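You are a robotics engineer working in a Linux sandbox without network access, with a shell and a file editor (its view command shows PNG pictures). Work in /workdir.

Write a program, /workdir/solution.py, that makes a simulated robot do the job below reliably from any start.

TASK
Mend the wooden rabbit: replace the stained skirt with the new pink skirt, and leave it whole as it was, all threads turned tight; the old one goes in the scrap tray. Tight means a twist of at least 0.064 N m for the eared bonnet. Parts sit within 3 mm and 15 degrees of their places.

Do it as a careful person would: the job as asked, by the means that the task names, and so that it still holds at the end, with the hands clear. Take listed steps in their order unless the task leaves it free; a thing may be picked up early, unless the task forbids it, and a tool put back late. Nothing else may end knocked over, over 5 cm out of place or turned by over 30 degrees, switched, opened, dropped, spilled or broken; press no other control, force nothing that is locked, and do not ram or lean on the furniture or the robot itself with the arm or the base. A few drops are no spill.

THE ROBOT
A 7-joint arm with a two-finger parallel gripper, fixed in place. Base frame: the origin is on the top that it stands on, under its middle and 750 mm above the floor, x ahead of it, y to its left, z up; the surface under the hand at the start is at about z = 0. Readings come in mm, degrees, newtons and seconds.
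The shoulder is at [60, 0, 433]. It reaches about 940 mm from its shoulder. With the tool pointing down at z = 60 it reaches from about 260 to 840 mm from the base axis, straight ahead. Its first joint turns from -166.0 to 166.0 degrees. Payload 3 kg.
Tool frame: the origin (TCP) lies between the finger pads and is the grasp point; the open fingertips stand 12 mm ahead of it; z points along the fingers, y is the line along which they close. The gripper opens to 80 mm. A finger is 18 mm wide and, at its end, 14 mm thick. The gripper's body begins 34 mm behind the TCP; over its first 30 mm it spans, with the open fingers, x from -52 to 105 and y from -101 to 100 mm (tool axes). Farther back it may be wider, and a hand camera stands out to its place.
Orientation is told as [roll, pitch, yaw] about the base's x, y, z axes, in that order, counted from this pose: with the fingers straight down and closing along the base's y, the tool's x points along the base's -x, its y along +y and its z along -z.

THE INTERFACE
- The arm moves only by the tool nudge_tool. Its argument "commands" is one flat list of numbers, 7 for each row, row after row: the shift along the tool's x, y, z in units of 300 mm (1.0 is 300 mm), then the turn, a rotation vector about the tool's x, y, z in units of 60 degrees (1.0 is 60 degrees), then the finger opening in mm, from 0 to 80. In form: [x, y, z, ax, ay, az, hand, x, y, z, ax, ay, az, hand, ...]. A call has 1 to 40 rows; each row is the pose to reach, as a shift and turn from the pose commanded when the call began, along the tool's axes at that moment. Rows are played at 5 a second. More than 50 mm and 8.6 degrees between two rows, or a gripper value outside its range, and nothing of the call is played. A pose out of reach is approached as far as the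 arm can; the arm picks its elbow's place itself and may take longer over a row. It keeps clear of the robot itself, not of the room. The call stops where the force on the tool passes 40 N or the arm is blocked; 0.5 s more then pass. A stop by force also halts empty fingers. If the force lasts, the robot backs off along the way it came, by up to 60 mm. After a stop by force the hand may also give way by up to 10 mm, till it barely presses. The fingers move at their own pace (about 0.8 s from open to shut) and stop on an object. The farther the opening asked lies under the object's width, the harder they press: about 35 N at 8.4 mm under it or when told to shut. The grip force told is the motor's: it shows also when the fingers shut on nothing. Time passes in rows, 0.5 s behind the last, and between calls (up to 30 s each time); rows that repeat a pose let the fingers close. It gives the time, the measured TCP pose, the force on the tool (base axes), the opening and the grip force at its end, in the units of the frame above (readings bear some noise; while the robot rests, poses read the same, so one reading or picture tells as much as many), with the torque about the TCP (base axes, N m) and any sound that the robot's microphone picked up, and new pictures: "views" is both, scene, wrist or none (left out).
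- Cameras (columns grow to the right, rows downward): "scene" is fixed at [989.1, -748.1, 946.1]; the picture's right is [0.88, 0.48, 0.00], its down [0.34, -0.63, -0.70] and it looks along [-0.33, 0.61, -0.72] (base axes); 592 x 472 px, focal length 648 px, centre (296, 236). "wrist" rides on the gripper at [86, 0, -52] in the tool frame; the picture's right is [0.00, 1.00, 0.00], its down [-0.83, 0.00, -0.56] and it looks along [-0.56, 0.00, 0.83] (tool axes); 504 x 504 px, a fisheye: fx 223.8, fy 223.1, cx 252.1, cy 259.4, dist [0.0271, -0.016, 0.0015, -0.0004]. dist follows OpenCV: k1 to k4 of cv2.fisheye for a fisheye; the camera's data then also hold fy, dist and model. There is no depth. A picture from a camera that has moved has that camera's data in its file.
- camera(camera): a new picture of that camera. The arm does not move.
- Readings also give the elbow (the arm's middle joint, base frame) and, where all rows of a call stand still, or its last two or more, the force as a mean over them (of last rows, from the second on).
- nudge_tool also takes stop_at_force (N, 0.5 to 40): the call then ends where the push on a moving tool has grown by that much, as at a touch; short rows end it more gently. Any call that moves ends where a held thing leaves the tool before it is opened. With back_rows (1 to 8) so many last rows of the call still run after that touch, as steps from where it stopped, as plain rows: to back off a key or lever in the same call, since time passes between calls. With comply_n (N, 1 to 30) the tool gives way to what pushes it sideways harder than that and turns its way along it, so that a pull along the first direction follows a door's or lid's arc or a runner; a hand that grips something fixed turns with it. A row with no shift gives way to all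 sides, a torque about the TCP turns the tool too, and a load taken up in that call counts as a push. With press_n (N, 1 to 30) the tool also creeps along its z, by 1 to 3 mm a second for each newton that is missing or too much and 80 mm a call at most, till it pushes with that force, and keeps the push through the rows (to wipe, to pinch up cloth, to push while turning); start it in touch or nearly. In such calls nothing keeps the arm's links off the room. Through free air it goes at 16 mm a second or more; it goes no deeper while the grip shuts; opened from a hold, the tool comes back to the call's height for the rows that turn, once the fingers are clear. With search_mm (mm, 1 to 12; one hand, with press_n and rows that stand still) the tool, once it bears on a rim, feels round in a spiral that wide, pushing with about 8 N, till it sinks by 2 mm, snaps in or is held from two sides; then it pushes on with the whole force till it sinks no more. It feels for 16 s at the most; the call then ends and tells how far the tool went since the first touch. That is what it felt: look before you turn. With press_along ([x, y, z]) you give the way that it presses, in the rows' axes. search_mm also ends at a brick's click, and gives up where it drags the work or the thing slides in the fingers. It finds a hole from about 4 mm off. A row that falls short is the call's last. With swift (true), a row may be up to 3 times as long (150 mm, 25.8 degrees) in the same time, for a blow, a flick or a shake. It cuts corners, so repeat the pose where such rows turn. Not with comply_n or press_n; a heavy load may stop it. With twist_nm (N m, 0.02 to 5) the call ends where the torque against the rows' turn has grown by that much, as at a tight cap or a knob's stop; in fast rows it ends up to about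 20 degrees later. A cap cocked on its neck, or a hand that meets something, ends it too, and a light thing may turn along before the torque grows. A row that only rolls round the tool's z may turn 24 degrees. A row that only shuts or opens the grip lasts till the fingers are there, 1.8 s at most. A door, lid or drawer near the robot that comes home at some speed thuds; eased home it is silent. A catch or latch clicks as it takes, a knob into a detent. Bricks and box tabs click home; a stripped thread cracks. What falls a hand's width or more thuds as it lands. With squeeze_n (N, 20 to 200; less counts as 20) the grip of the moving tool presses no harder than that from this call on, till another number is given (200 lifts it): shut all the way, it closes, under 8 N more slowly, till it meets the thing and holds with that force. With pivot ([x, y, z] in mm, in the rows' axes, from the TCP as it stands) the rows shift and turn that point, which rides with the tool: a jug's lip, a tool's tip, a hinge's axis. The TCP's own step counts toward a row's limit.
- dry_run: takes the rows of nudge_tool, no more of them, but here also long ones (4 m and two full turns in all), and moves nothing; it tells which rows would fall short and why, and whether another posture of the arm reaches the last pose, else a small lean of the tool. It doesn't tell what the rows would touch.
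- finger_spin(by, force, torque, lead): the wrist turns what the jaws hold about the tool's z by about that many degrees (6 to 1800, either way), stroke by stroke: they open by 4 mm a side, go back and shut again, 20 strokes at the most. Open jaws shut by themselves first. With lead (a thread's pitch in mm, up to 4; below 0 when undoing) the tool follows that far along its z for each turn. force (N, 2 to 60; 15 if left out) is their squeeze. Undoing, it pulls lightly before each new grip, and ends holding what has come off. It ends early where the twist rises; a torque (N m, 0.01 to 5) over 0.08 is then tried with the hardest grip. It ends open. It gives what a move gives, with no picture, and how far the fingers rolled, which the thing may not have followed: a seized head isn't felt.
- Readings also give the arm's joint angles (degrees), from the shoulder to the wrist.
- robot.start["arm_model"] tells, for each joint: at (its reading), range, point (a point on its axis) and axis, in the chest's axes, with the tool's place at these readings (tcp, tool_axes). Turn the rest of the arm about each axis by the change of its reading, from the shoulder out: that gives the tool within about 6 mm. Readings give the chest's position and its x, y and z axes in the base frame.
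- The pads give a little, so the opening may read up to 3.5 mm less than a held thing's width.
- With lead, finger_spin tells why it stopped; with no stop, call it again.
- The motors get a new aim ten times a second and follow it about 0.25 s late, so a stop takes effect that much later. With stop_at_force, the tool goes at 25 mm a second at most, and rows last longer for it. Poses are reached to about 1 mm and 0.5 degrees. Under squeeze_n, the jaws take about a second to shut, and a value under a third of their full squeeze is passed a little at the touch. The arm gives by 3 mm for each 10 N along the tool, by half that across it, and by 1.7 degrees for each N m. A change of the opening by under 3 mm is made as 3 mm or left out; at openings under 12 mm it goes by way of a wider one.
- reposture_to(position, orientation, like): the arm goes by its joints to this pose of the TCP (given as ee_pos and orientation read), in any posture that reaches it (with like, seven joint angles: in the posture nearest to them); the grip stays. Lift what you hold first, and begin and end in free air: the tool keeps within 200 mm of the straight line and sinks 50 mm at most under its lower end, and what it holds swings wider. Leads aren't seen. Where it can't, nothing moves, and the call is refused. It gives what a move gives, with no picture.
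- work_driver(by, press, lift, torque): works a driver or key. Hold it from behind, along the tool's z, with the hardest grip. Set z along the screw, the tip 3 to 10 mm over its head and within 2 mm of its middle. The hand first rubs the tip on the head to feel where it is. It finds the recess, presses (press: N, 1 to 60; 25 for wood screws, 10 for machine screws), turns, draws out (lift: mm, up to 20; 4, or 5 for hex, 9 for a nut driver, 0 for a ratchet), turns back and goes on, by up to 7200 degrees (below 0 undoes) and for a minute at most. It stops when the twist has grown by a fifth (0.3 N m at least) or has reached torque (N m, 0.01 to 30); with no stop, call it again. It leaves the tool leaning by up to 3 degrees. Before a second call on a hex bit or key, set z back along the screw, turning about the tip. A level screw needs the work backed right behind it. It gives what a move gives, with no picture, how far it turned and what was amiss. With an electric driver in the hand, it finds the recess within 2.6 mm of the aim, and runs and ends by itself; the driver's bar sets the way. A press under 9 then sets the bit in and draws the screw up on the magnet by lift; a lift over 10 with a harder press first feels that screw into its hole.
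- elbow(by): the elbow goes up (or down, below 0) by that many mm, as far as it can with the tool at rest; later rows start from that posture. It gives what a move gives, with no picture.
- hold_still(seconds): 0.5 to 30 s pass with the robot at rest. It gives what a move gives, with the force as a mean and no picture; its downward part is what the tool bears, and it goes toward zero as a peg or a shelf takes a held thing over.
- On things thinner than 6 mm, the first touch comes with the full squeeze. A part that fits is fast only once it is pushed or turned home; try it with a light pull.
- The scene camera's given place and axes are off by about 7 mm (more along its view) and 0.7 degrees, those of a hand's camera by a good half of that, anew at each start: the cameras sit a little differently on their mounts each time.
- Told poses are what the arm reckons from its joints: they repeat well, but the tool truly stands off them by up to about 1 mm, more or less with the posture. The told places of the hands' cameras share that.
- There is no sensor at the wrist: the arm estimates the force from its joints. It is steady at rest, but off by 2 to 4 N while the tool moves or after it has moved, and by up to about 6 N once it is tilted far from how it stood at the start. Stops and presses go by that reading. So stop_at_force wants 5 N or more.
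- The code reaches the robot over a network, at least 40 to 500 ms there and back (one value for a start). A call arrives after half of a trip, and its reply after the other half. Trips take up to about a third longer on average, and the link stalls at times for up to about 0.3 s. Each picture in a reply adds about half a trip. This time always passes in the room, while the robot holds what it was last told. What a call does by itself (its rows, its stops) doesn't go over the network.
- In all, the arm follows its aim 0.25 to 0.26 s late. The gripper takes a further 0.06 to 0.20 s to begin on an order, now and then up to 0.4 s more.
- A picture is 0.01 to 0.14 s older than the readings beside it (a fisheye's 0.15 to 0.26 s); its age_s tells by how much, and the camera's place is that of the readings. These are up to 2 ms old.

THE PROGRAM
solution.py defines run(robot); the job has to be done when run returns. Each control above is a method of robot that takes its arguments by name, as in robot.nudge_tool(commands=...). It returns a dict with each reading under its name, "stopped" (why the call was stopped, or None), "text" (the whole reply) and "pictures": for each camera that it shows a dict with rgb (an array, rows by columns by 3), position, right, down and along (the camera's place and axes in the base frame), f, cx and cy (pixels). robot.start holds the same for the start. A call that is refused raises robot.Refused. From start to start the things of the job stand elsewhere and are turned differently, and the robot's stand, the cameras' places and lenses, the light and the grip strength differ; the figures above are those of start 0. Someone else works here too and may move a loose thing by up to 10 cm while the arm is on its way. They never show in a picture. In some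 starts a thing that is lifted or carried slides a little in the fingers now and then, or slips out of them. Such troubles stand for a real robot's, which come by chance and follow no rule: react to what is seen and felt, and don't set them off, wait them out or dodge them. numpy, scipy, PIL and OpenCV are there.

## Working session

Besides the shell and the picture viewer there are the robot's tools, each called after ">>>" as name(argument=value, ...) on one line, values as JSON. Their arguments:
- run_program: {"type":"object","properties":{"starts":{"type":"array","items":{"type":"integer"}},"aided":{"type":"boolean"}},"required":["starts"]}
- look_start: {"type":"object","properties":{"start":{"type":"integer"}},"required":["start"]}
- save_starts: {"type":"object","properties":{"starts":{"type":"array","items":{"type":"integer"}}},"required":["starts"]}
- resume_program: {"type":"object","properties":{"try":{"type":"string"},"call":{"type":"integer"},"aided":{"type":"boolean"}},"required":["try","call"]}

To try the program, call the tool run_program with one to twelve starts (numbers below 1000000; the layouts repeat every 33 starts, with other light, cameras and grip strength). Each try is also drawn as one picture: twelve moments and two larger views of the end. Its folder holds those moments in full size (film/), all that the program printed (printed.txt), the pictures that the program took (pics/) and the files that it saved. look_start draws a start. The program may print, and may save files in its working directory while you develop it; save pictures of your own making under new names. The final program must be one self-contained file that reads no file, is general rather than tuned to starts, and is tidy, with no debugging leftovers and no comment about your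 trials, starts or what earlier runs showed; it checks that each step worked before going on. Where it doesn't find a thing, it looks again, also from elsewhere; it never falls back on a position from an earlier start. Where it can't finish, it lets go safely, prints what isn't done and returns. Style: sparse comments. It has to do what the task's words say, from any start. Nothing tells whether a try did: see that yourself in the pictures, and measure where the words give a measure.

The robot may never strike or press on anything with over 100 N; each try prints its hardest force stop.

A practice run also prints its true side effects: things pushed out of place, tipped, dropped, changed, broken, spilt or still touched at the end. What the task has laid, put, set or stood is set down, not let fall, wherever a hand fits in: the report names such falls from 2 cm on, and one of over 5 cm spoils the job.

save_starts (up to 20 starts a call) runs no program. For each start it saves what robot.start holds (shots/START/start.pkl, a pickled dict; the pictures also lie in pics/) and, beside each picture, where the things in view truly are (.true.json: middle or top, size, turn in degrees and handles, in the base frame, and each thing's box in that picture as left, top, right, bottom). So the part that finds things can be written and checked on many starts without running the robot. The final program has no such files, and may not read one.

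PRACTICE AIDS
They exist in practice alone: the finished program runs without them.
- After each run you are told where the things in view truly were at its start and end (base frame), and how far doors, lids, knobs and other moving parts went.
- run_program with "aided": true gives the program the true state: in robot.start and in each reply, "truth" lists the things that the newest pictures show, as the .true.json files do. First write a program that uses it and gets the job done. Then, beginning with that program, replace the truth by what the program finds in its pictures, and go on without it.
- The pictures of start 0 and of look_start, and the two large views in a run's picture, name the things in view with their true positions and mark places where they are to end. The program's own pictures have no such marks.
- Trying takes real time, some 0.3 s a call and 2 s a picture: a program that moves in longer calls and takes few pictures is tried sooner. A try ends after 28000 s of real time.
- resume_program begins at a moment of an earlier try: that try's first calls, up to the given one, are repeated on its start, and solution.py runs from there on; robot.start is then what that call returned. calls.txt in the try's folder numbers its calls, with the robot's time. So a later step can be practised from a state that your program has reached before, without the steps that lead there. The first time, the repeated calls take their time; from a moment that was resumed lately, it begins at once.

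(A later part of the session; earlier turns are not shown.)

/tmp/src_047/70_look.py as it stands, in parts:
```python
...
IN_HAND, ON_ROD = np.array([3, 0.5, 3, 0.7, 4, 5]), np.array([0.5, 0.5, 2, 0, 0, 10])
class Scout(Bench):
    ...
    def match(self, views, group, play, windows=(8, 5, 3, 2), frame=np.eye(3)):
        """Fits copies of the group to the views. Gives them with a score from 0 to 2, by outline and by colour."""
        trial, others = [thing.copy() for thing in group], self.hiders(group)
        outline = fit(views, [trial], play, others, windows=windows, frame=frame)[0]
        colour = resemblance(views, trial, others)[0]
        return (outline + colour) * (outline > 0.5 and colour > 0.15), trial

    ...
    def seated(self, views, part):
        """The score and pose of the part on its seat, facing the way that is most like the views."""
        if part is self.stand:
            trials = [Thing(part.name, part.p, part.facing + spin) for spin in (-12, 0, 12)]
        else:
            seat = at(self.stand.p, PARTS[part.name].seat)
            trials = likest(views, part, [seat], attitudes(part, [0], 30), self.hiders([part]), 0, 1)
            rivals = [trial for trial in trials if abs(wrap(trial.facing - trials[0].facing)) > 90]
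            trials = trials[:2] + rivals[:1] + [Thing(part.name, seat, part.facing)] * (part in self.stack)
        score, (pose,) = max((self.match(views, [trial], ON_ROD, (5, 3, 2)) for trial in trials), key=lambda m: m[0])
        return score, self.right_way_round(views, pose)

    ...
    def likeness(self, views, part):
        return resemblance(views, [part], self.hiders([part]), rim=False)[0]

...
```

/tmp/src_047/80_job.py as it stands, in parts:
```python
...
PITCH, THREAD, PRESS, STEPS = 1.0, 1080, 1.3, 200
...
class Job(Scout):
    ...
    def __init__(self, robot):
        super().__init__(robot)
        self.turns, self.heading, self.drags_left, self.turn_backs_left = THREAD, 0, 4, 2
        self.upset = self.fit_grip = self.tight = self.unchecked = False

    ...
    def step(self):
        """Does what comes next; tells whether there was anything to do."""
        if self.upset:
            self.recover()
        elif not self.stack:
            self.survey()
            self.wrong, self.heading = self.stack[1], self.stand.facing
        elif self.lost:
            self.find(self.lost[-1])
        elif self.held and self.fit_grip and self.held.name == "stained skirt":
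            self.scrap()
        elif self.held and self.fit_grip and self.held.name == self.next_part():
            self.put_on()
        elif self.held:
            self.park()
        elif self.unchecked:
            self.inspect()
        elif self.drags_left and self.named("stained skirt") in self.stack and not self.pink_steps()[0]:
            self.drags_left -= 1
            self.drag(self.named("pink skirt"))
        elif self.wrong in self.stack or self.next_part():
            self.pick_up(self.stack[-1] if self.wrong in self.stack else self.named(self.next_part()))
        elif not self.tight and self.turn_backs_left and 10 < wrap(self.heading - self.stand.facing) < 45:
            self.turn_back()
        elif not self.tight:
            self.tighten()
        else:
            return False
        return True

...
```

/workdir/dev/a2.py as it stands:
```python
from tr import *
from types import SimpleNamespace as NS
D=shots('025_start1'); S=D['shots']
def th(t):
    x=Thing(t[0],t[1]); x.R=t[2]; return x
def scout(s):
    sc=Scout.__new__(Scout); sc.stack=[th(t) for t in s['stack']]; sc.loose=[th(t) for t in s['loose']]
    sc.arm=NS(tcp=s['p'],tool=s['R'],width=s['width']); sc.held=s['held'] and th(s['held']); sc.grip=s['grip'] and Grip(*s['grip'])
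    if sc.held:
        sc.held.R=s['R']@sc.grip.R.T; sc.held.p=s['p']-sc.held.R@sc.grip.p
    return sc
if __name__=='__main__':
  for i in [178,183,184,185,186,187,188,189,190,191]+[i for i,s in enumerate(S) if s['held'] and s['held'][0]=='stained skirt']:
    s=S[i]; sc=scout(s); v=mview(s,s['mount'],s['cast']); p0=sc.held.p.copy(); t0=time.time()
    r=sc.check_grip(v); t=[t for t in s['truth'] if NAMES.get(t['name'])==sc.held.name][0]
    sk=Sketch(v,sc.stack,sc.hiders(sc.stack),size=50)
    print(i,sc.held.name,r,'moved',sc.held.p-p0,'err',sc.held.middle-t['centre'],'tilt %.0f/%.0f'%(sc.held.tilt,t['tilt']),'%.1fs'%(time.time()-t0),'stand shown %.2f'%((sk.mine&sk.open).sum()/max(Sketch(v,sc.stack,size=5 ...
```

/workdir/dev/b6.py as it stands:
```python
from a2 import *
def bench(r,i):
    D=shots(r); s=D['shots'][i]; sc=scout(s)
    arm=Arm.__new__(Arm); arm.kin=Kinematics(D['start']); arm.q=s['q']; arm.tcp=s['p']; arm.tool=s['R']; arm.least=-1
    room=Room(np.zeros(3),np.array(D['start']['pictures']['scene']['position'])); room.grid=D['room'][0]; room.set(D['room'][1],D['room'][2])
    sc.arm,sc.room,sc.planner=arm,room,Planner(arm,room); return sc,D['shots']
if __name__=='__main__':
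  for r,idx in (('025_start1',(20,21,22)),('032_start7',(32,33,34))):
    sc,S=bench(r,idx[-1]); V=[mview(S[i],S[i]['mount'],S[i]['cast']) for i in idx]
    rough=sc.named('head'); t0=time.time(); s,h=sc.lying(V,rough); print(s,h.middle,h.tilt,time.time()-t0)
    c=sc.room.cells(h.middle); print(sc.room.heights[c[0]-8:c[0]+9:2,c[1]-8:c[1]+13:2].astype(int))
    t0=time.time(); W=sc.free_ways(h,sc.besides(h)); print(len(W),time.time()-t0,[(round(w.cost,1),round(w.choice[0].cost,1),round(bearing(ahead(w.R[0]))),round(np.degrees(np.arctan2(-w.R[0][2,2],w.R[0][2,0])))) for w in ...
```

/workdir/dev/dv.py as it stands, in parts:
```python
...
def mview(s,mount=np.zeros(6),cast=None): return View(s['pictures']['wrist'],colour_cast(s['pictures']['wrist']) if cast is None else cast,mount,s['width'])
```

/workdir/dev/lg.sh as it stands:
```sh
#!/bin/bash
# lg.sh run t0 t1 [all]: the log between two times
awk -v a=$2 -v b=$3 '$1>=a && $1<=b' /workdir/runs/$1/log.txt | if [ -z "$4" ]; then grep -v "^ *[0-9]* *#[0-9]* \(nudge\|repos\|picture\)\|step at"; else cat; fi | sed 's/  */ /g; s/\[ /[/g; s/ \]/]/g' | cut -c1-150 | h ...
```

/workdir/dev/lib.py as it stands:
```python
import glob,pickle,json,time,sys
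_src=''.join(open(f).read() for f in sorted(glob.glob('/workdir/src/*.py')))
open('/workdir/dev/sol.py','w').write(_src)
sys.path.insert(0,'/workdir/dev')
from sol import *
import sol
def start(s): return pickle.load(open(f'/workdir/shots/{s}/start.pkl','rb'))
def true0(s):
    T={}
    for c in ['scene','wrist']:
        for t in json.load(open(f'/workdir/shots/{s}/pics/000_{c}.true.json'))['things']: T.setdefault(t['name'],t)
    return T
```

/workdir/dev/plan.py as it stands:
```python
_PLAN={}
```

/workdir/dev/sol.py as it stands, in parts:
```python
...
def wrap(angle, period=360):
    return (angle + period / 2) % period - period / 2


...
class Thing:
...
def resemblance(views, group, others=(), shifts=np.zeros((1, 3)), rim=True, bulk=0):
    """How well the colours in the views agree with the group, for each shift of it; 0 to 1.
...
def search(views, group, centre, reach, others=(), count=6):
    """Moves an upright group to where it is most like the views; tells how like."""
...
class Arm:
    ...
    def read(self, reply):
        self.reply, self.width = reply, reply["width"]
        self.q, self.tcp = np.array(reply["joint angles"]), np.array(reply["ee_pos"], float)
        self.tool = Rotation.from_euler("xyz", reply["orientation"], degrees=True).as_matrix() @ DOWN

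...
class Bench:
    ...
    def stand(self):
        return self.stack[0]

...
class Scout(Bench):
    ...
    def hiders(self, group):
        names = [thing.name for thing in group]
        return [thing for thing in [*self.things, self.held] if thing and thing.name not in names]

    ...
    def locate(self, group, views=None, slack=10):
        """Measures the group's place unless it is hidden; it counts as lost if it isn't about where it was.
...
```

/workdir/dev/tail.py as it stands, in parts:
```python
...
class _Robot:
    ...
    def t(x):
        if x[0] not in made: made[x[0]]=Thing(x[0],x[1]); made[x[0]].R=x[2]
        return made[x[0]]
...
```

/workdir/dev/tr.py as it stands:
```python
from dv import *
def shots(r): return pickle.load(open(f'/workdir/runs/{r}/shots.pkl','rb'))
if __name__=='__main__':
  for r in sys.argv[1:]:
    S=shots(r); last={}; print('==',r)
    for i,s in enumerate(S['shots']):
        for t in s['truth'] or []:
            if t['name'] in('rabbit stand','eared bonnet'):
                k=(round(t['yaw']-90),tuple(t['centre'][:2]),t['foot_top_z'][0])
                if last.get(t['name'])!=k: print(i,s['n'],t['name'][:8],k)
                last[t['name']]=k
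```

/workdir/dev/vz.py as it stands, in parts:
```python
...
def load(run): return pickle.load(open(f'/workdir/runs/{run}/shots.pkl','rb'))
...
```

```bash
cd /workdir; N=60 dev/lg.sh 048_start121 1133 1255 all | cut -c1-220
```

```text
 1133 #545 nudge 7 [612.7, -308.1, 149.7] F [0.0, 1.0, -2.8] Tz -0.03 w 5.8 [-19 39 -11 107 11 35 -122] 
 1133 step at call 545
 1133 PUT_ON held bonnet cpu 115
 1134 #547 picture 88
 1134 check_grip 1.70 0s bonnet at [613 -309 111] err [-0.2 0.4 0.5] f -184 df 1 tilt 0/0
 1139 #548 nudge 12 [650.0, -317.4, 226.3] F [-0.1, 0.6, -3.3] Tz 0.15 w 5.8 [-12 34 -17 105 9 36 -106] 
 1140 #549 repos 0 [649.9, -317.5, 226.1] F [-0.2, 0.4, -3.2] Tz 0.15 w 5.8 [-12 34 -17 105 9 36 -106] 
 1144 #550 nudge 14 [657.2, -292.2, 221.3] F [0.3, -0.2, -1.6] Tz 0.09 w 5.8 [-3 36 -24 104 19 39 -57] 
 1145 #551 repos 0 [657.4, -292.6, 221.3] F [0.3, -0.3, -2.2] Tz 0.07 w 5.8 [-14 34 -12 104 7 38 -50] 
 1148 #552 nudge 14 [664.9, -268.3, 218.3] F [0.4, -0.5, -2.0] Tz 0.0 w 5.8 [-5 36 -21 103 16 42 0] 
 1150 #553 repos 0 [664.6, -268.4, 218.2] F [-0.7, -0.3, -2.2] Tz 0.0 w 5.8 [-16 34 -9 103 6 41 6] 
 1154 #554 nudge 14 [671.4, -242.9, 216.8] F [0.7, 0.6, -1.6] Tz 0.12 w 5.8 [-6 36 -18 102 15 44 55] 
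 1155 #555 repos 0 [670.5, -243.7, 217.0] F [1.1, 0.9, -2.1] Tz 0.1 w 5.8 [-18 34 -5 103 4 43 62] 
 1155 went way 0 of 18 cost 1.0 heading 94 dip 90 dq [0 0 0 0 0 0 0]
 1156 #557 picture 89
 1156 check_grip 1.60 0s bonnet at [671 -242 179] err [-0.4 -0.1 0.6] f 4 df 1 tilt 0/0
 1156 locate 1.51 0s stand at [666 -183 0] err [0.5 0.3 0.] f 6 df -1 tilt 0/0
 1158 #558 nudge 1 [671.6, -244.4, 217.3] F [0.9, 0.4, -2.4] Tz 0.03 w 5.8 [-18 35 -5 102 4 44 61] 
 1161 #559 nudge 12 f7 [666.7, -183.8, 216.9] F [0.4, 0.0, -1.8] Tz -0.03 w 5.8 [-13 31 -4 108 4 41 66] 
 1162 #561 picture 90
 1162 check_grip 1.54 0s bonnet at [666 -182 178] err [-0.6 0.4 0.2] f 4 df 1 tilt 1/1
 1162 locate 1.25 0s stand at [666 -183 0] err [0. 0.3 0.] f 6 df -1 tilt 0/0
 1164 #562 nudge 1 [666.7, -183.8, 216.7] F [0.6, 0.1, -1.8] Tz -0.03 w 5.8 [-12 31 -5 108 3 41 67] 
 1164 THREAD held bonnet cpu 116
 1165 #563 nudge 1 [666.7, -183.8, 216.7] F [0.7, 0.1, -1.7] Tz -0.03 w 5.8 [-12 31 -5 108 3 41 67] 
 1166 #564 nudge 1 [666.5, -183.7, 217.5] F [1.1, -0.6, -1.5] Tz -0.1 w 5.8 [-13 31 -4 108 4 41 66] 
 1167 #565 nudge 1 [666.3, -184.1, 213.7] F [0.7, -0.2, -1.4] Tz 0.0 w 5.8 [-13 31 -4 108 4 40 66] 
 1170 #566 nudge 11 f5 [665.9, -183.8, 202.5] F [-0.2, 1.0, -2.4] Tz -0.02 w 5.8 [-13 32 -4 108 4 39 66] stopped in row 9: FSTOP
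 1171 #567 nudge 14 f5 [665.8, -183.5, 202.5] F [-0.5, 0.6, -2.1] Tz -0.03 w 5.8 [-13 32 -4 108 4 39 66] stopped in row 4: FSTOP
 1173 #568 nudge 1 [665.8, -183.9, 202.4] F [-0.3, 0.1, -2.5] Tz -0.03 w 50.2 [-13 32 -4 109 4 39 66] 
 1176 #569 nudge 11 [666.4, -184.5, 202.7] F [1.5, 1.1, -2.0] Tz 0.03 w 50.2 [-43 36 28 107 -25 42 -95] 
 1178 #570 nudge 1 [666.0, -184.3, 202.6] F [-0.5, 1.2, -2.3] Tz 0.05 w 5.7 [-43 36 28 107 -25 42 -95] 
 1184 #571 nudge 26 [668.0, -183.1, 202.8] F [3.5, 0.5, -1.5] Tz 0.04 w 5.7 [-10 33 -7 108 7 39 75] 
 1185 #572 nudge 1 [665.9, -184.0, 201.6] F [0.3, -0.4, -2.0] Tz -0.03 w 49.8 [-10 33 -7 109 7 39 75] 
 1188 #573 nudge 11 [665.6, -184.2, 201.5] F [1.3, 1.3, -0.9] Tz 0.06 w 49.8 [-41 36 26 108 -23 42 -87] 
 1190 #574 nudge 1 [666.7, -184.2, 202.2] F [3.8, 0.6, 0.1] Tz 0.0 w 5.8 [-41 36 26 108 -23 42 -86] 
 1195 #575 nudge 25 [666.4, -185.5, 201.6] F [3.3, -3.2, -1.4] Tz -0.02 w 5.8 [-9 33 -8 108 7 39 74] 
 1197 #576 nudge 1 [666.4, -183.5, 201.5] F [0.1, -1.0, -1.3] Tz -0.01 w 49.7 [-9 33 -8 108 7 39 74] 
 1200 #577 nudge 11 [666.1, -184.3, 201.6] F [0.5, 0.8, -2.3] Tz 0.04 w 49.7 [-42 36 27 108 -24 42 -87] 
 1202 #578 nudge 1 [666.6, -184.3, 201.6] F [2.8, 0.2, -2.0] Tz 0.06 w 5.9 [-42 36 27 108 -24 41 -86] 
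 1208 #579 nudge 25 [665.6, -186.7, 203.1] F [-0.7, -2.9, 1.3] Tz -0.06 w 5.9 [-10 33 -7 108 6 39 75] 
 1210 #580 nudge 1 [665.6, -186.7, 203.0] F [0.6, 1.6, -2.3] Tz -0.01 w 49.8 [-10 33 -7 108 6 40 75] 
 1213 #581 nudge 11 [666.3, -183.6, 201.2] F [1.0, 0.0, -2.2] Tz 0.08 w 49.8 [-41 36 26 108 -23 42 -86] 
 1214 #582 nudge 1 [665.6, -183.7, 201.1] F [-1.2, 0.6, -2.3] Tz 0.09 w 5.9 [-41 36 26 108 -23 42 -86] 
 1220 #583 nudge 25 [666.2, -186.1, 203.5] F [-1.9, -3.0, 5.1] Tz 0.13 w 5.9 [-10 33 -8 108 6 39 75] 
 1222 #584 nudge 1 [665.9, -186.3, 203.5] F [1.1, -0.2, -0.7] Tz 0.09 w 50.3 [-10 33 -8 108 7 40 74] 
 1225 #585 nudge 11 [665.8, -184.3, 200.5] F [0.0, 1.3, -1.3] Tz 0.12 w 50.3 [-41 36 26 108 -23 42 -87] 
 1227 #586 nudge 1 [664.8, -183.9, 200.4] F [-2.4, 1.6, -0.2] Tz 0.07 w 6.0 [-41 36 25 108 -23 42 -86] 
 1233 #587 nudge 25 [665.3, -185.3, 201.2] F [-0.9, -0.3, -0.1] Tz 0.06 w 5.9 [-9 33 -8 108 7 39 75] 
 1235 #588 nudge 1 [664.6, -185.5, 201.2] F [2.1, 0.8, -3.3] Tz 0.03 w 50.4 [-9 33 -8 108 7 39 74] 
 1238 #589 nudge 11 [666.0, -184.4, 200.1] F [0.7, -0.9, -2.1] Tz 0.04 w 50.4 [-41 36 25 107 -22 42 -87] 
 1240 #590 nudge 1 [665.3, -184.3, 200.4] F [-1.7, -0.6, -1.2] Tz 0.04 w 5.7 [-41 36 25 107 -22 42 -87] 
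 1244 #591 nudge 19 [667.8, -183.1, 200.3] F [1.8, 2.6, -1.2] Tz 0.04 w 5.7 [-17 33 0 108 1 39 28] 
 1246 #592 nudge 1 [666.6, -183.9, 200.0] F [-0.1, 0.2, -3.3] Tz 0.02 w 49.9 [-18 33 2 108 -1 39 30] 
 1247 #593 nudge 4 f7 [666.6, -183.9, 216.8] F [1.4, 0.8, -2.5] Tz 0.09 w 49.9 [-18 31 2 108 -1 41 30] 
 1249 #594 nudge 6 [666.2, -184.3, 216.8] F [0.9, -0.9, -0.7] Tz 0.03 w 49.9 [-11 31 -6 108 5 41 66] 
 1251 #595 nudge 3 [670.6, -244.5, 216.8] F [-0.7, 0.0, -2.0] Tz 0.03 w 49.9 [-16 35 -7 102 6 44 60] 
 1251 step at call 595
 1251 INSPECT cpu 116
 1253 #596 repos 0 [626.4, -209.6, 312.9] F [0.4, 0.2, -3.3] Tz 0.15 w 49.9 [-11 13 -8 124 -16 30 61] 
```

```bash
cd /workdir; cat src/20_arm*; cd dev; for r in ../runs/047_start* ../runs/048_start* ../runs/042_start*; do python tr.py $(basename $r) 2>&1 | grep -E "rabbit|==" | sed -E 's/^[0-9]+ ([0-9]+) rabbit s /\1:/; s/\.0//g; s/ //g' | tr '\n' ' ' | cut -c1-260; echo; done
```

```text
# ---------------------------------------------------------------- moving the arm

CARRY = 10  # mm a row: a part is carried slowly
GENTLE, FIRM = 20, 200  # squeeze: a firm one throws a rounded part far if it slips


class Slip(Trouble):
    """The held part has left the fingers."""


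class Bump(Trouble):
    """The arm has run into something."""


class OutOfReach(Trouble):
    """The arm has stopped short of a pose."""


class Arm:
    """Keeps the commanded pose (p, R) apart from the measured one (tcp, tool).

    An opening under `least` means that the held part is gone."""

    def __init__(self, robot):
        self.robot, self.kin = robot, Kinematics(robot.start)
        self.opening, self.least, self.mount = 80, -1, np.zeros(6)
        self.cast = colour_cast(robot.start["pictures"]["wrist"])
        self.read(robot.start)
        self.sync()

    @property
    def loaded(self):
        return self.least > 0

    def read(self, reply):
        self.reply, self.width = reply, reply["width"]
        self.q, self.tcp = np.array(reply["joint angles"]), np.array(reply["ee_pos"], float)
        self.tool = Rotation.from_euler("xyz", reply["orientation"], degrees=True).as_matrix() @ DOWN

    def sync(self):
        self.p, self.R = self.tcp, self.tool

    def rows(self, poses):
        rows = [[*self.R.T @ (p - self.p) / 300, *rotvec(self.R.T @ R) / 60, self.opening] for p, R in poses]
        return np.ravel(rows).tolist()

    def follow(self, poses, **options):
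        """Plays the poses; tells whether a touch ended them."""
        for i in range(0, len(poses), 40):
            chunk = poses[i:i + 40]
            self.read(self.robot.nudge_tool(commands=self.rows(chunk), **options))
            try:
                self.check()
            except Trouble as trouble:
                self.sync()
                if "stop_at_force" in options and isinstance(trouble, Bump):
                    return True
                raise
            self.p, self.R = chunk[-1]
        return False

    def line(self, p, R, step):
        shift, spin = p - self.p, rotvec(R @ self.R.T)
        count = int(np.ceil(max(np.linalg.norm(shift) / step, np.linalg.norm(spin) / 7, 1)))
        return [(self.p + shift * i / count, turn(spin * i / count) @ self.R) for i in range(1, count + 1)]

    def move(self, p, R=None, step=None, **options):
        return self.follow(self.line(p, self.R if R is None else R, step or (CARRY if self.loaded else 30)), **options)

    def feel(self, p, R=None, step=5, force=6, **options):
        """A guarded move; tells whether it met something."""
        return self.move(p, R, step, stop_at_force=force, **options)

    def reach(self, p, R=None, force=7, **options):
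        """A guarded move that has to get there. The force reading is noisy, so a stop counts only if it repeats."""
        for attempt in range(5):
            before = self.tcp
            if not self.feel(p, R, force=force, **options):
                return
            if attempt and np.linalg.norm(self.tcp - before) < 1.5:
                break
        raise Trouble("something is in the hand's way")

    def lower(self, p, slack=4):
        """Goes down until something bears, which should be no more than `slack` over p."""
        if self.p[2] > p[2] + slack + 2:
            self.reach(p + (slack + 2) * UP)
        for _ in range(6):
            before = self.tcp[2]
            if not self.feel(p - 20 * UP, step=1.5, force=5):
                raise Trouble("the part found nothing to stand on")
            if self.tcp[2] < p[2] + 2 or before - self.tcp[2] < 0.5:
                break
        if self.tcp[2] > p[2] + slack:
            raise Trouble("the part would not go down")

    def settle(self):
        """Takes out what the arm lags behind its command."""
        p, R = self.p, self.R
        self.move(2 * p - self.tcp, R @ self.tool.T @ R)
        self.p, self.R = p, R

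    def wiggle(self, p):
        """Rubs in small circles round p."""
        self.follow([(p + 1.2 * ray(heading), self.R) for heading in range(0, 540, 36)] + [(p, self.R)])

    def roll(self, angle, press=0, pitch=0, rate=8):
        """Turns about the upright, rising as on a thread and held down by `press` meanwhile."""
        angles = np.linspace(0, angle, int(np.ceil(abs(angle) / rate)) + 1)
        poses = [(self.p + pitch * a / 360 * UP, turn(a * UP) @ self.R) for a in angles]
        self.follow([(p - press * UP, R) for p, R in poses] + poses[-1:])

    def fingers(self, opening, squeeze=FIRM):
        self.opening = opening
        self.follow([(self.p, self.R)], squeeze_n=squeeze)

    def glide(self, q):
        """Takes the tool slowly along the way that it would go to the posture."""
        p, R = self.kin.forward(np.linspace(self.q, q, 41))[:2]
        rows = (np.linalg.norm(np.diff(p, axis=0), axis=1).sum() / CARRY
                + np.linalg.norm(rotvec(R[1:] @ R[:-1].swapaxes(1, 2)), axis=1).sum() / 5)
        picks = np.linspace(40, 0, min(int(rows) + 1, 40), endpoint=False).astype(int)[::-1]
        self.read(self.robot.nudge_tool(commands=self.rows(zip(p[picks], R[picks]))))
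        self.sync()
        with suppress(OutOfReach):
            self.check()

    def reposture(self, q, longest=70):
        """Goes to a posture by the joints, in steps short enough to keep to the straight way between them."""
        longest = min(longest, 25) if self.loaded else longest
        begin, count = self.q, int((np.abs(q - self.q) / (1, 1, 1, 1, 1, 1, 2.5)).max() // longest) + 1
        for i in range(1, count + 1):
            like = begin + (q - begin) * i / count
            p, R = (value[0] for value in self.kin.forward(like[None])[:2])
            orientation = Rotation.from_matrix(R @ DOWN).as_euler("xyz", degrees=True)
            try:
                if self.loaded:
                    self.glide(like)
                self.read(self.robot.reposture_to(position=p.tolist(), orientation=orientation.tolist(), like=like.tolist()))
            except self.robot.Refused:
                if longest < 20:
                    raise
                return self.reposture(q, longest / 2)
            self.sync()
            self.check()

    def check(self):
        stopped = self.reply["stopped"]
        if "held thing" in (stopped or "") or self.width < self.least:
            raise Slip("the part slipped in the fingers")
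        if stopped:
            raise Bump(stopped)
        if "out of reach" in self.reply["text"]:
            raise OutOfReach("a pose was out of reach")

    def wait(self, seconds=0.5):
        self.read(self.robot.hold_still(seconds=seconds))

    def look(self):
        self.wait()
        self.check()
        return View(self.robot.camera(camera="wrist")["pictures"]["wrist"], self.cast, self.mount, self.width)
==047_start106 1:(-82,(408,-72),0) 75:(-81,(409,-72),0) 550:(-81,(410,-71),0) 580:(-91,(409,-71),0) 

==047_start107 1:(-106,(332,-31),0) 605:(-116,(333,-32),0) 

==047_start109 1:(-126,(342,-2),0) 77:(-125,(342,-2),0) 553:(-132,(346,-2),0) 584:(-142,(346,-1),0) 

==047_start110 1:(-158,(28,-265),0) 345:(-158,(28,-264),0) 582:(-160,(27,-263),0) 620:(-170,(27,-261),0) 

==047_start111 1:(-5,(716,-28),0) 558:(-5,(717,-28),0) 590:(-14,(715,-28),0) 

==047_start112 1:(-129,(405,10),0) 73:(-128,(405,9),0) 452:(-128,(406,9),0) 532:(-130,(406,10),0) 564:(-139,(406,11),0) 

==047_start113 1:(-19,(701,-180),0) 75:(-17,(702,-181),0) 495:(-18,(702,-181),0) 526:(-27,(702,-181),0) 

==047_start115 1:(-81,(434,36),0) 77:(-78,(434,37),0) 536:(-87,(433,39),0) 

==047_start116 1:(-61,(657,-56),0) 571:(-72,(656,-55),0) 

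==047_start117 1:(-76,(401,31),0) 77:(-75,(402,31),0) 502:(-76,(401,31),0) 534:(-87,(402,30),0) 

==048_start118 1:(8,(672,-12),0) 240:(8,(673,-12),0) 529:(7,(673,-12),0) 560:(-2,(673,-13),0) 

==048_start119 1:(20,(635,-21),0) 78:(20,(636,-21),0) 555:(9,(636,-22),0) 

==048_start120 1:(51,(647,-124),0) 78:(76,(650,-123),0) 475:(77,(650,-123),0) 558:(73,(651,-120),0) 590:(64,(651,-119),0) 

==048_start121 1:(6,(666,-183),0) 599:(-59,(674,-177),0) 652:(-59,(674,-176),0) 

==048_start122 1:(-25,(642,-31),0) 198:(-25,(642,-32),0) 528:(-28,(644,-32),0) 560:(-37,(644,-32),0) 

==048_start123 1:(-27,(695,-29),0) 506:(-32,(696,-26),0) 538:(-39,(696,-25),0) 

==048_start124 1:(-21,(715,-108),0) 75:(-20,(714,-108),0) 543:(-30,(712,-108),0) 

==048_start125 1:(7,(659,-102),0) 78:(9,(660,-101),0) 518:(4,(659,-98),0) 550:(-4,(659,-99),0) 

==048_start126 1:(38,(668,-120),0) 74:(42,(668,-120),0) 124:(42,(667,-120),0) 504:(42,(668,-120),0) 590:(42,(667,-120),0) 811:(38,(666,-122),0) 843:(27,(666,-125),0) 

==048_start127 1:(-2,(649,-26),0) 579:(-14,(648,-27),0) 

==042_start100 1:(-1,(719,-58),0) 77:(0,(719,-58),0) 

==042_start101 1:(-20,(666,-167),0) 76:(-18,(666,-166),0) 

==042_start102 1:(16,(633,-61),0) 75:(30,(634,-63),0) 515:(22,(632,-60),0) 547:(11,(631,-61),0) 

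==042_start103 1:(-22,(617,-38),0) 77:(-21,(617,-38),0) 486:(-27,(617,-41),0) 518:(-35,(617,-42),0) 

==042_start104 1:(2,(697,-44),0) 588:(1,(698,-44),0) 622:(-8,(699,-43),0) 

==042_start105 1:(-8,(627,-31),0) 76:(-6,(627,-30),0) 488:(-7,(626,-30),0) 521:(-19,(625,-31),0) 

==042_start108 1:(59,(679,-62),0) 80:(65,(679,-60),0) 407:(65,(680,-60),0) 482:(64,(679,-60),0) 516:(54,(679,-61),0) 

==042_start114 1:(-38,(269,188),0) 122:(-37,(269,187),0) 

==042_start129 1:(-100,(298,-76),0) 78:(-97,(299,-78),0) 672:(-99,(299,-77),0) 708:(-106,(300,-78),0) 

==042_start99 1:(-51,(641,-31),0) 228:(-51,(642,-31),0) 496:(-55,(643,-33),0) 533:(-66,(644,-34),0) 
```

```bash
cd /workdir; cat dev/map.py | head -60; grep -n "def likest" -A28 src/17_fit*; grep -n "def attitudes" -A10 src/*; grep -n "def resemblance" -A30 src/17_fit*; sed -n 1,75p src/12_shapes*
```

```text
from b6 import *
def draw(r,i,px=560,q=None,half=450):
    sc,S=bench(r,i); room=sc.room; c=room.grid[100,100]
    H=room.heights; im=np.zeros(H.shape+(3,),np.uint8); im[:]=(60,60,60); im[room.inland>0]=(90,140,190)
    im[H>0]=np.clip(np.dstack([H*0+40,H*0+40,100+H*0.6])[H>0],0,255)
    k=px/H.shape[0]; im=cv2.resize(im,(px,px),interpolation=cv2.INTER_NEAREST)
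    P=lambda p:(int(((p[1]-room.grid[0,0,1])/5+.5)*k),int(((p[0]-room.grid[0,0,0])/5+.5)*k))
    for t in sc.things:
        cv2.circle(im,P(t.middle),int(t.radius/5*k),(255,255,255),1); cv2.putText(im,t.name[:4],P(t.middle),0,0.35,(255,255,0),1)
    for t in S[i]['truth'] or []:
        if 'centre' in t: cv2.circle(im,P(t['centre']),2,(0,255,0),-1)
    cv2.circle(im,P((0,0)),int(125/5*k),(200,200,200),1)
    if q is not None:
        C,R=sc.arm.kin.spheres(np.array([q],float),76)
        for c,rad in zip(C[0],R):
            if c[2]-rad<130: cv2.circle(im,P(c),int(rad/5*k),(0,255,255),1)
    return im[::-1,::-1].copy()
if __name__=='__main__':
    out(np.hstack([draw('034_start8',55,q=[40,34,-34,139,70,58,0])]),'m')
207:def likest(views, part, places, axes, others, half, step):
208-    """The part resting near each of the places with each of the axes; the one most like the views first."""
209-    shifts, trials = square(half, step).reshape(-1, 3), []
210-    for place, R in product(places, axes):
211-        trial = part.resting(place, R)
212-        scores = resemblance(views, [trial], others, shifts, bulk=0.5)
213-        trials.append((scores.max(), trial.shift(shifts[scores.argmax()])))
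214-    return [trial for _, trial in sorted(trials, key=lambda pair: -pair[0])]
215-
216-
217-def head_attitudes(views, middle, count=5):
218-    """Axes for a head at this middle, with scores, by where its dark bore and eyes and its muzzle show."""
219-    axes = Rotation.random(30000, random_state=0).as_matrix()
220-    scores = np.zeros(len(axes))
221-    for view in views:
222-        light, scale = view.tone[..., 2], view.focal[0] / np.linalg.norm(middle - view.origin)
223-        dark = np.clip((cv2.GaussianBlur(light, (0, 0), 6 * scale) - cv2.GaussianBlur(light, (0, 0), 1.5 * scale)) / 0.4, 0, 1)
224-        for mark in np.array([(0, 0, -20), (0, 0, 20), (19.5, 10, 8), (19.5, -10, 8)]):
225-            points = middle + axes @ mark
226-            values, seen = view.sample(dark, points[None])
227-            front = (unit(points - middle) * unit(view.origin - points)).sum(1)
228-            scores += seen[0] * np.clip(4 * front - 1.2, 0, 1) * (values[0] - 0.3)
229-        grey = np.maximum(view.likeness(GREY), view.likeness(WHITE)) - view.likeness(TABLE)
230-        for mark in np.array([(27, 4, -4), (27, -4, -4), (26, 0, -8), (27, 0, 0)]):
231-            values, seen = view.sample(grey, (middle + axes @ mark)[None])
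232-            scores += 0.2 * seen[0] * values[0] * (np.linalg.norm(np.cross(axes @ mark, unit(middle - view.origin)), axis=1) > 24)
233-    for _ in range(count):
234-        best = scores.argmax()
235-        yield scores[best], axes[best]
src/17_fit.py:197:def attitudes(part, tilts, step):
src/17_fit.py-198-    """Axes for a part that leans by one of the tilts, in every direction and with every side down."""
src/17_fit.py-199-    for tilt in tilts:
src/17_fit.py-200-        level = tilt in (0, 180)
src/17_fit.py-201-        rolls = [0] if level or part.name in ROUND else range(0, 360, 180 if part.name == "bonnet" else step)
src/17_fit.py-202-        headings = [0] if level and part.name in ROUND else range(0, 360, step // (1 + (len(rolls) < 3)))
src/17_fit.py-203-        for heading, roll in product(headings, rolls):
src/17_fit.py-204-            yield Rotation.from_euler("ZYZ", (heading, tilt, roll), degrees=True).as_matrix()
src/17_fit.py-205-
src/17_fit.py-206-
src/17_fit.py-207-def likest(views, part, places, axes, others, half, step):
140:def resemblance(views, group, others=(), shifts=np.zeros((1, 3)), rim=True, bulk=0):
141-    """How well the colours in the views agree with the group, for each shift of it; 0 to 1.
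142-
143-    With `bulk`, any colour but the table's counts that much for the group."""
144-    score, seen, full = np.zeros(len(shifts)), np.zeros(len(shifts)), 1e-6
145-    for view in views:
146-        patches = [patch for patch in Sketch(view, group, others, size=55).patches() if rim or patch[0] != TABLE]
147-        for colour, weight, points in patches:
148-            image = view.likeness(colour)
149-            if bulk and colour != TABLE:
150-                image = (1 - bulk) * image + bulk * (1 - view.likeness(TABLE))
151-            values, visible = view.sample(image, points + shifts[:, None])
152-            weight = weight / sum(patch[1] for patch in patches)
153-            score += weight * (values * visible).mean(1)
154-            seen += weight * visible.mean(1)
155-            full += weight
156-    return score / np.maximum(seen, 0.5 * min(full, 1) + 1e-6)
157-
158-
159-def square(half, step):
160-    side = np.arange(-half, half + step / 2, step)
161-    return np.stack(np.meshgrid(side, side, [0.0], indexing="ij"), -1)[:, :, 0]
162-
163-
164-def sightings(views, thing, colour, centre, reach, count):
165-    """The places where the table shows most of one of the thing's colours."""
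166-    grid = square(reach, 5) + at(centre, min(thing.height / 3, 15) if thing.name != "stand" else 5)
167-    values, seen = np.moveaxis([view.sample(view.likeness(colour), grid) for view in views], 1, 0)
168-    seen *= [slab_depth(view.origin, grid - view.origin) > 1 for view in views]
169-    share = (values * seen).sum(0) / np.maximum(seen.sum(0), 0.6 * len(views))
170-    share = ndimage.gaussian_filter(share, thing.radius / 12) - 0.5 * ndimage.gaussian_filter(share, thing.radius / 4)


# ---------------------------------------------------------------- the things of the job

TABLE, GREEN, GREY, WHITE, PINK, BLUE, YELLOW, STAINED, BEIGE, SLATE, PURPLE, DARK, STEEL = range(13)
# Logarithms of red to green, of blue to green, and of the brightness to the table's.
TONES = {TABLE: (0.26, -0.37, 0), GREEN: (-0.39, -0.44, -0.45), GREY: (0.05, -0.04, 0), WHITE: (0.02, -0.05, 0.4),
         PINK: (0.39, 0.1, 0), BLUE: (-0.42, 0.3, -0.1), YELLOW: (0.1, -0.44, 0), STAINED: (0.19, -0.06, -0.2),
         BEIGE: (0.07, -0.16, 0), SLATE: (-0.04, 0.02, -0.35)}


def drum(colour, low, high, foot, top=None):
    flare = 0 if top is None else top - foot
    return colour, low * UP, np.diag([1.0, 1, high - low]), (foot ** 2, 2 * foot * flare, flare ** 2), (0, 1)


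def blob(colour, centre, radii, spin=(0, 0, 0), span=(-1, 1)):
    return colour, np.array(centre, float), turn(spin) * radii, (1, 0, -1), span


def pair(colour, centre, radii, spin=(0, 0, 0)):
    return [blob(colour, np.multiply(centre, (1, s, 1)), radii, np.multiply(spin, (s, 1, s))) for s in (1, -1)]


def slat(centre, radii, spin):
    return SLATE, np.array(centre, float), turn(spin) * radii, (1, 0, 0), (-1, 1)


def bore(height):
    return drum(DARK, -0.05, height + 0.05, 3.4)


def skirt(cloth, lining):
    return [drum(cloth, 0.1, 14, 28), drum(cloth, 14, 38.3, 28, 20.1), drum(lining, 0, 1, 27), drum(lining, 38.3, 50, 17.4), bore(50)]


# Solids in each thing's own axes: x to its front, z up from the middle of its foot.
SHAPES = {
    "stand": [drum(GREEN, 0, 9.2, 52), drum(GREY, 9, 22, 18.6), *pair(GREY, (25.5, 11.8, 16.8), (18.2, 8.4, 5)),
              drum(STEEL, 22, 169.3, 3), drum(STEEL, 169.3, 171, 3, 2.2)],
    "stained skirt": skirt(STAINED, BEIGE),
    "pink skirt": skirt(PINK, WHITE),
    "bodice": [drum(BLUE, 0, 26.8, 16, 17.8), drum(BLUE, 26.8, 38, 17.8, 12.6), bore(38),
               *pair(BLUE, (0, 19.6, 28.2), (6.6, 5.9, 7)),
               *pair(GREY, (6, 21.2, 20.2), (4.8, 4.3, 13.5), (0, -31, 0)),
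               *pair(GREY, (16.8, 14.9, 11.6), (10.4, 5.3, 3.5), (0, 0, -36))],
    "collar": [drum(WHITE, 0, 10, 21.2), bore(10)],
    "head": [blob(GREY, (0, 0, 20.45), (22.6, 22.6, 24), span=(-0.852, 0.815)), bore(40),
             blob(WHITE, (17.9, 0, 15.6), (12.5, 11.8, 9.2)), blob(PINK, (29.3, 0, 15), (2.3, 3, 2.5)),
             *pair(DARK, (18.4, 9.4, 27.7), (2.6, 2.6, 2.6))],
    "ball": [blob(GREY, (0, 0, 20), (22.9, 22.9, 22.9))],
    "bonnet": [drum(YELLOW, 0, 3.1, 27), drum(PURPLE, 3.1, 7.9, 15.6), drum(YELLOW, 7.9, 17.4, 14.8),
               drum(YELLOW, 17.4, 21.5, 14.8, 11.9), *pair(GREY, (0, 9.4, 42), (3.6, 6.9, 24.7), (-9, 0, 0)),
               *pair(PINK, (2.1, 9.7, 43.7), (2, 4.3, 18), (-9, 0, 0))],
    "tray": [slat((0, 0, 2), (2, 50, 59), (0, 90, 0)),
             *(slat((0, y, 11), (12, 2.5, 59), (0, 90, 0)) for y in (-48.5, 48.5)),
             *(slat((x, 0, 11), (2.5, 12, 49), (90, 0, 0)) for x in (-58.5, 58.5))],
}
SIZES = {"stand": (52, 171), "stained skirt": (28, 50), "pink skirt": (28, 50), "bodice": (29, 38),
         "collar": (22, 10), "head": (31, 40), "ball": (31, 40), "bonnet": (27, 66), "tray": (78, 22)}
# How far each part leans when it lies on its side.
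LYING = {"stained skirt": (90, 107), "pink skirt": (90, 107), "bodice": (35, 65, 90, 115, 145), "collar": (90,),
         "head": (90,), "bonnet": (113,)}
ROUND = ("stained skirt", "pink skirt", "collar")


def surface(shape):
    rings = [(ray(np.arange(0, 360, 20)) * np.sqrt(max(a + b * z + c * z * z, 0)) + z * UP) @ axes.T + centre
             for _, centre, axes, (a, b, c), span in shape for z in np.linspace(*span, 7)]
    return np.vstack(rings)


SURFACES = {name: surface(shape) for name, shape in SHAPES.items()}
```

```bash
cd /workdir/dev; cat b6.py | head -60; cat mk.sh; cat pic.py | head -40
```

```text
from a2 import *
def bench(r,i):
    D=shots(r); s=D['shots'][i]; sc=scout(s)
    arm=Arm.__new__(Arm); arm.kin=Kinematics(D['start']); arm.q=s['q']; arm.tcp=s['p']; arm.tool=s['R']; arm.least=-1
    room=Room(np.zeros(3),np.array(D['start']['pictures']['scene']['position'])); room.grid=D['room'][0]; room.set(D['room'][1],D['room'][2])
    sc.arm,sc.room,sc.planner=arm,room,Planner(arm,room); return sc,D['shots']
if __name__=='__main__':
  for r,idx in (('025_start1',(20,21,22)),('032_start7',(32,33,34))):
    sc,S=bench(r,idx[-1]); V=[mview(S[i],S[i]['mount'],S[i]['cast']) for i in idx]
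    rough=sc.named('head'); t0=time.time(); s,h=sc.lying(V,rough); print(s,h.middle,h.tilt,time.time()-t0)
    c=sc.room.cells(h.middle); print(sc.room.heights[c[0]-8:c[0]+9:2,c[1]-8:c[1]+13:2].astype(int))
    t0=time.time(); W=sc.free_ways(h,sc.besides(h)); print(len(W),time.time()-t0,[(round(w.cost,1),round(w.choice[0].cost,1),round(bearing(ahead(w.R[0]))),round(np.degrees(np.arctan2(-w.R[0][2,2],w.R[0][2,0])))) for w in W[:4]])
#!/bin/bash
# mk.sh [final | extra.py ...]
cd /workdir; if [ "$1" = final ]; then cat src/*.py > solution.py; else cat src/*.py dev/tail.py "$@" > solution.py; fi; python -m py_compile solution.py; rm -rf __pycache__
from map import *
def pic(r,i,px=504): return cv2.resize(shots(r)['shots'][i]['pictures']['wrist']['rgb'][...,::-1],(px,px))
if __name__=='__main__':
    ims=[]
    for a in sys.argv[1:]:
        r,i=a.split(':')[:2]; r=r.replace('s','_start'); S=shots(r)['shots']
        ims.append(draw(r,int(i),px=504,q=S[int(i)]['q']) if a.endswith(':m') else pic(r,int(i)))
    while len(ims)>3 and len(ims)%3: ims.append(0*ims[0])
    out(np.vstack([np.hstack(ims[i:i+3]) for i in range(0,len(ims),3)]),'m')
```

```bash
cd /workdir; dev/mk.sh dev/plan.py; cd dev; cat > s1.py <<'EOF'
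from map import *
import re
def inspects(r):
    pics=[]; 
    for l in open(f'/workdir/runs/{r}/log.txt'):
        m=re.search(r'picture (\d+)',l)
        if m: pics.append(int(m[1]))
        m=re.search(r'seated .* stand at .* f (-?\d+) df (-?\d+)',l)
        if m: yield pics[-4:],int(m[1])
if __name__=='__main__':
  for r in sys.argv[1:]:
    for idx,f in inspects(r):
        sc,S=bench(r,idx[-1]); V=[mview(S[i],S[i]['mount'],S[i]['cast']) for i in idx]
        st=sc.stand; sc.locate(sc.stack,V); t0=time.time()
        oth=sc.hiders([st])
        fs=np.arange(-180,180,15)
        res=np.array([resemblance(V,[Thing('stand',st.p,f+d)],oth,bulk=0.5)[0] for d in fs])
        res2=np.array([resemblance(V,[Thing('stand',st.p,f+d)],oth,rim=False)[0] for d in fs])
        far=np.abs(fs)>25
        print(r,idx[-1],'best',fs[res.argmax()],'margin %.3f'%(res[~far].max()-res[far].max()),'| best',fs[res2.argmax()],'margin %.3f'%(res2[~far].max()-res2[far].max()),'%.1fs'%(time.time()-t0),flush=True)
EOF
python s1.py 048_start121 048_start120 047_start106 047_start110 047_start107 048_start118 2>&1 | tail -40
```

```text
048_start121 20 best 0 margin 0.010 | best 0 margin 0.046 0.7s
048_start121 65 best 15 margin 0.003 | best 0 margin 0.039 0.7s
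048_start121 94 best 0 margin 0.011 | best 0 margin 0.036 0.8s
048_start121 104 best 45 margin -0.000 | best 0 margin 0.047 0.7s
048_start121 133 best 0 margin 0.023 | best 0 margin 0.080 0.8s
048_start120 20 best 0 margin 0.021 | best 0 margin 0.069 0.8s
048_start120 74 best 0 margin 0.017 | best 0 margin 0.062 0.7s
048_start120 83 best 0 margin 0.014 | best 0 margin 0.054 0.8s
048_start120 89 best 0 margin 0.011 | best 0 margin 0.038 0.9s
047_start106 20 best -15 margin 0.017 | best 0 margin 0.060 0.8s
047_start106 72 best 0 margin 0.019 | best 0 margin 0.077 0.9s
047_start106 81 best 0 margin 0.030 | best 0 margin 0.083 0.9s
047_start106 87 best 0 margin 0.014 | best 0 margin 0.059 1.0s
047_start110 20 best 0 margin 0.018 | best 0 margin 0.061 0.8s
047_start110 76 best 0 margin 0.018 | best 0 margin 0.062 0.9s
047_start110 85 best 0 margin 0.029 | best 0 margin 0.095 0.8s
047_start110 91 best 0 margin 0.009 | best 0 margin 0.036 0.7s
047_start107 20 best 0 margin 0.020 | best 0 margin 0.054 0.6s
047_start107 70 best 0 margin 0.024 | best 0 margin 0.079 0.6s
047_start107 79 best 0 margin 0.012 | best 0 margin 0.054 0.7s
047_start107 85 best 0 margin 0.022 | best 0 margin 0.067 0.7s
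048_start118 20 best 0 margin 0.017 | best 0 margin 0.054 0.6s
048_start118 65 best 0 margin 0.017 | best 0 margin 0.044 0.7s
048_start118 74 best 0 margin 0.013 | best 0 margin 0.040 0.7s
048_start118 80 best 0 margin 0.011 | best 0 margin 0.037 0.7s
```

```bash
cd /workdir; grep -l "FIND stand" runs/04*/log.txt runs/03*/log.txt; grep -h -o "TROUBLE in [a-z_]* Trouble('the [a-z ]* is not where it was" runs/0[34]*/log.txt | sort | uniq -c; ls runs/048_start121; grep -i -h "someone\|moved by\|else" runs/04*/*.txt | grep -v "^ *[0-9]" | cut -c1-200 | sort | uniq -c | sort -rn | head
```

```text
runs/036_start16/log.txt
runs/039_start63/log.txt
      7 TROUBLE in drag Trouble('the pink skirt is not where it was
      1 TROUBLE in fetch Trouble('the bodice is not where it was
      2 TROUBLE in fetch Trouble('the bonnet is not where it was
      2 TROUBLE in fetch Trouble('the collar is not where it was
      3 TROUBLE in fetch Trouble('the head is not where it was
      9 TROUBLE in fetch Trouble('the pink skirt is not where it was
      5 TROUBLE in park Trouble('the bodice is not where it was
      1 TROUBLE in park Trouble('the pink skirt is not where it was
      3 TROUBLE in scrap Trouble('the stained skirt is not where it was
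      2 TROUBLE in scrap Trouble('the tray is not where it was
      1 TROUBLE in take_off Trouble('the stand is not where it was
calls.txt
film
film.png
log.txt
pics
printed.txt
shots.pkl
solution.py
```

```bash
cd /workdir/dev; cat > s2.py <<'EOF'
from dv import *
import re,glob,os
for f in sorted(glob.glob('/workdir/runs/0[34]*/log.txt')):
    r=f.split('/')[-2]; L=open(f).read()
    m=re.search(r"TROUBLE in (\w+) Trouble\('the ([a-z ]+) is not where it was",L)
    if not m or not os.path.exists(f'/workdir/runs/{r}/shots.pkl'): continue
    k=re.findall(r'picture (\d+)',L[:m.start()])
    if not k: continue
    k=int(k[-1]); S=pickle.load(open(f'/workdir/runs/{r}/shots.pkl','rb'))['shots']
    name=m[2].split()[0]
    seq=[(i,tuple(t['centre'][:2]),round(t['yaw'])) for i,s in enumerate(S) for t in s['truth'] or [] if name in t['name'] and 'centre' in t]
    a=[x for x in seq if x[0]<k]; b=[x for x in seq if x[0]>=k]
    u=[]
    for x in a[-6:]+b[:3]:
        if not u or u[-1][1:]!=x[1:]: u.append(x)
    print(r,m[1],m[2],k,u[-3:],flush=True)
EOF
python s2.py 2>&1 | cut -c1-200
```

```text
034_start15 fetch pink skirt 45 [(39, (146.0, 225.0), -22)]
034_start8 fetch pink skirt 49 [(49, (312.0, 249.0), -125), (49, (114.0, 299.0), 180), (50, (312.0, 249.0), -125)]
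035_start2 park bodice 57 [(55, (467.0, -190.0), 68), (56, (457.0, -261.0), -2), (57, (452.0, -259.0), 1)]
036_start15 drag pink skirt 42 [(36, (146.0, 225.0), -22)]
036_start16 take_off stand 11 [(5, (434.0, 36.0), 9)]
036_start19 fetch pink skirt 42 [(36, (673.0, -163.0), -160), (42, (351.0, -336.0), -90), (43, (673.0, -163.0), -160)]
036_start6 park bodice 83 [(81, (638.0, -302.0), 98), (82, (628.0, -306.0), 51), (83, (623.0, -308.0), 54)]
037_start22 fetch head 58 [(52, (492.0, -216.0), -15), (58, (506.0, -284.0), -10), (59, (337.0, -449.0), -90)]
039_start5 fetch head 94 [(93, (377.0, -467.0), -90), (93, (371.0, -477.0), -90), (94, (563.0, -185.0), -121)]
039_start6 fetch collar 53 [(47, (627.0, -376.0), 68), (53, (591.0, -444.0), 72)]
041_start12 fetch bonnet 103 [(97, (694.0, -434.0), 89)]
041_start15 fetch bodice 62 [(56, (207.0, 53.0), -20), (62, (134.0, 94.0), -21)]
041_start63 scrap stained skirt 41 [(39, (526.0, -10.0), -51), (40, (526.0, -10.0), -50), (41, (512.0, -29.0), -57)]
042_start114 drag pink skirt 12 [(6, (146.0, 225.0), -22), (12, (48.0, 237.0), -28)]
042_start129 park pink skirt 46 [(44, (270.0, 37.0), -110), (45, (416.0, -93.0), -67), (46, (424.0, -94.0), -67)]
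047_start109 scrap stained skirt 46 [(44, (526.0, -10.0), -95), (45, (525.0, -10.0), -95), (46, (530.0, -13.0), -86)]
047_start111 fetch head 62 [(59, (363.0, -463.0), -90), (59, (360.0, -470.0), -90), (60, (727.0, -383.0), -87)]
048_start121 fetch bonnet 67 [(61, (633.0, -487.0), -20), (67, (546.0, -534.0), -26)]
048_start122 scrap stained skirt 41 [(39, (660.0, 126.0), -11), (40, (660.0, 125.0), -11), (41, (642.0, 110.0), -12)]
```

```bash
cd /workdir; python - <<'EOF'
import re
p='src/70_look.py'; s=open(p).read()
old="""            trials = [Thing(part.name, part.p, part.facing + spin) for spin in (-12, 0, 12)]
"""
new="""            turned = [Thing(part.name, part.p, part.facing + spin) for spin in range(0, 360, 10)]
            trials = sorted(turned, key=lambda trial: -self.likeness(views, trial))[:3]
"""
assert old in s; open(p,'w').write(s.replace(old,new))
p='src/80_job.py'; s=open(p).read()
old="""        elif not self.tight and self.turn_backs_left and 10 < wrap(self.heading - self.stand.facing) < 45:
"""
new="""        elif not self.tight and self.turn_backs_left and not -10 < wrap(self.stand.facing - self.heading) < 25:
"""
assert old in s; s=s.replace(old,new)
s=s.replace("self.drags_left, self.turn_backs_left = THREAD, 0, 4, 2","self.drags_left, self.turn_backs_left = THREAD, 0, 4, 3")
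open(p,'w').write(s)
EOF
dev/mk.sh dev/plan.py; cd dev; cat > s3.py <<'EOF'
from s1 import *
E=[]
for r in sys.argv[1:]:
    o=[]
    for idx,f in inspects(r):
        sc,S=bench(r,idx[-1]); V=[mview(S[i],S[i]['mount'],S[i]['cast']) for i in idx]
        st=sc.stand; sc.locate(sc.stack,V)
        tf=[t['yaw']-90 for i in idx for t in S[i]['truth'] or [] if t['name']=='rabbit stand']
        f=tf[-1] if tf else f
        score,pose=sc.seated(V,st)
        old=max((sc.match(V,[Thing('stand',st.p,st.facing+k)],ON_ROD,(5,3,2)) for k in (-12,0,12)),key=lambda m:m[0])
        o.append('%.2f %.1f (%.1f)'%(score,wrap(pose.facing-f),wrap(old[1][0].facing-f)))
    print(r,' | '.join(o),flush=True)
EOF
python s3.py $(cd ../runs; ls -d 047* 048*) 2>&1 | tail -40
```

```text
047_start106 1.48 0.3 (0.6) | 1.43 0.2 (-0.2) | 1.44 -0.2 (-0.5) | 1.42 -0.5 (-0.5)
047_start107 1.43 0.7 (0.6) | 1.43 0.1 (0.1) | 1.50 0.9 (0.7) | 1.45 0.3 (0.3)
047_start109 1.42 -0.7 (-0.7) | 1.45 -0.1 (-0.6) | 1.48 0.3 (0.3) | 1.50 0.7 (0.7)
047_start110 1.37 0.1 (0.2) | 1.38 0.6 (0.6) | 1.38 0.3 (0.6) | 1.41 -0.1 (-0.1)
047_start111 1.43 0.0 (0.1) | 1.43 -1.2 (-0.2) | 1.45 -0.2 (-0.4) | 1.49 -0.9 (-1.0)
047_start112 1.39 0.1 (-0.1) | 1.42 -0.1 (-0.2) | 1.40 -0.2 (-0.1) | 1.40 -0.2 (-0.2)
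047_start113 1.42 -1.0 (-0.6) | 1.38 -1.3 (-1.3) | 1.39 -0.2 (0.1) | 1.39 -0.8 (-0.7)
047_start115 1.44 0.0 (-0.0) | 1.48 0.2 (0.3) | 1.48 0.1 (-0.1) | 1.44 -0.5 (-0.7)
047_start116 1.41 -0.1 (-0.4) | 1.40 -0.5 (-1.2) | 1.44 -0.7 (-0.6) | 1.44 -1.4 (-1.3)
047_start117 1.44 -0.5 (-0.5) | 1.46 -0.7 (-0.7) | 1.44 0.0 (0.0) | 1.43 0.8 (0.4)
048_start118 1.44 -0.7 (-0.9) | 1.39 -0.3 (-0.3) | 1.42 0.9 (0.9) | 1.41 1.0 (1.0)
048_start119 1.34 -0.6 (-0.4) | 1.32 0.1 (0.1) | 1.35 -0.0 (0.2) | 1.35 0.3 (0.3)
048_start120 1.36 0.2 (0.3) | 1.37 -0.3 (-0.2) | 1.39 0.8 (0.8) | 1.36 1.3 (1.3)
048_start121 1.36 0.2 (0.2) | 1.31 -0.5 (-1.1) | 1.42 -0.9 (63.4) | 1.37 0.2 (49.6) | 1.39 -0.3 (36.3)
048_start122 1.47 -0.1 (-0.1) | 1.47 -1.5 (-1.5) | 1.51 -1.0 (-1.2) | 1.51 -0.7 (-0.7)
048_start123 1.43 0.3 (0.3) | 1.38 0.2 (0.0) | 1.43 -0.3 (-0.3) | 1.42 -0.1 (-0.1)
048_start124 1.41 -1.0 (-0.8) | 1.40 -0.9 (-0.9) | 1.39 -0.5 (-3.1) | 1.43 -1.1 (-1.1)
048_start125 1.44 -0.8 (-0.7) | 1.43 -0.8 (-0.8) | 1.47 -0.3 (-0.3) | 1.37 -0.1 (-0.1)
048_start126 1.25 -0.9 (-0.9) | 1.21 -1.6 (-1.6) | 1.25 0.3 (0.3) | 1.21 -0.5 (-0.5)
048_start127 1.36 -0.7 (-0.4) | 1.35 -0.5 (-0.2) | 1.42 -2.4 (-1.9) | 1.35 -0.8 (-0.1)
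```

```bash
cd /workdir; cat dev/r1.py; echo "_RESUME=('048_start121',595)" > dev/r1.py; dev/mk.sh dev/r1.py
```

```text
_RESUME=('042_start101',212)
def _HOOK(j):
    if j.scrapped or _S['t']>1150: return False
```

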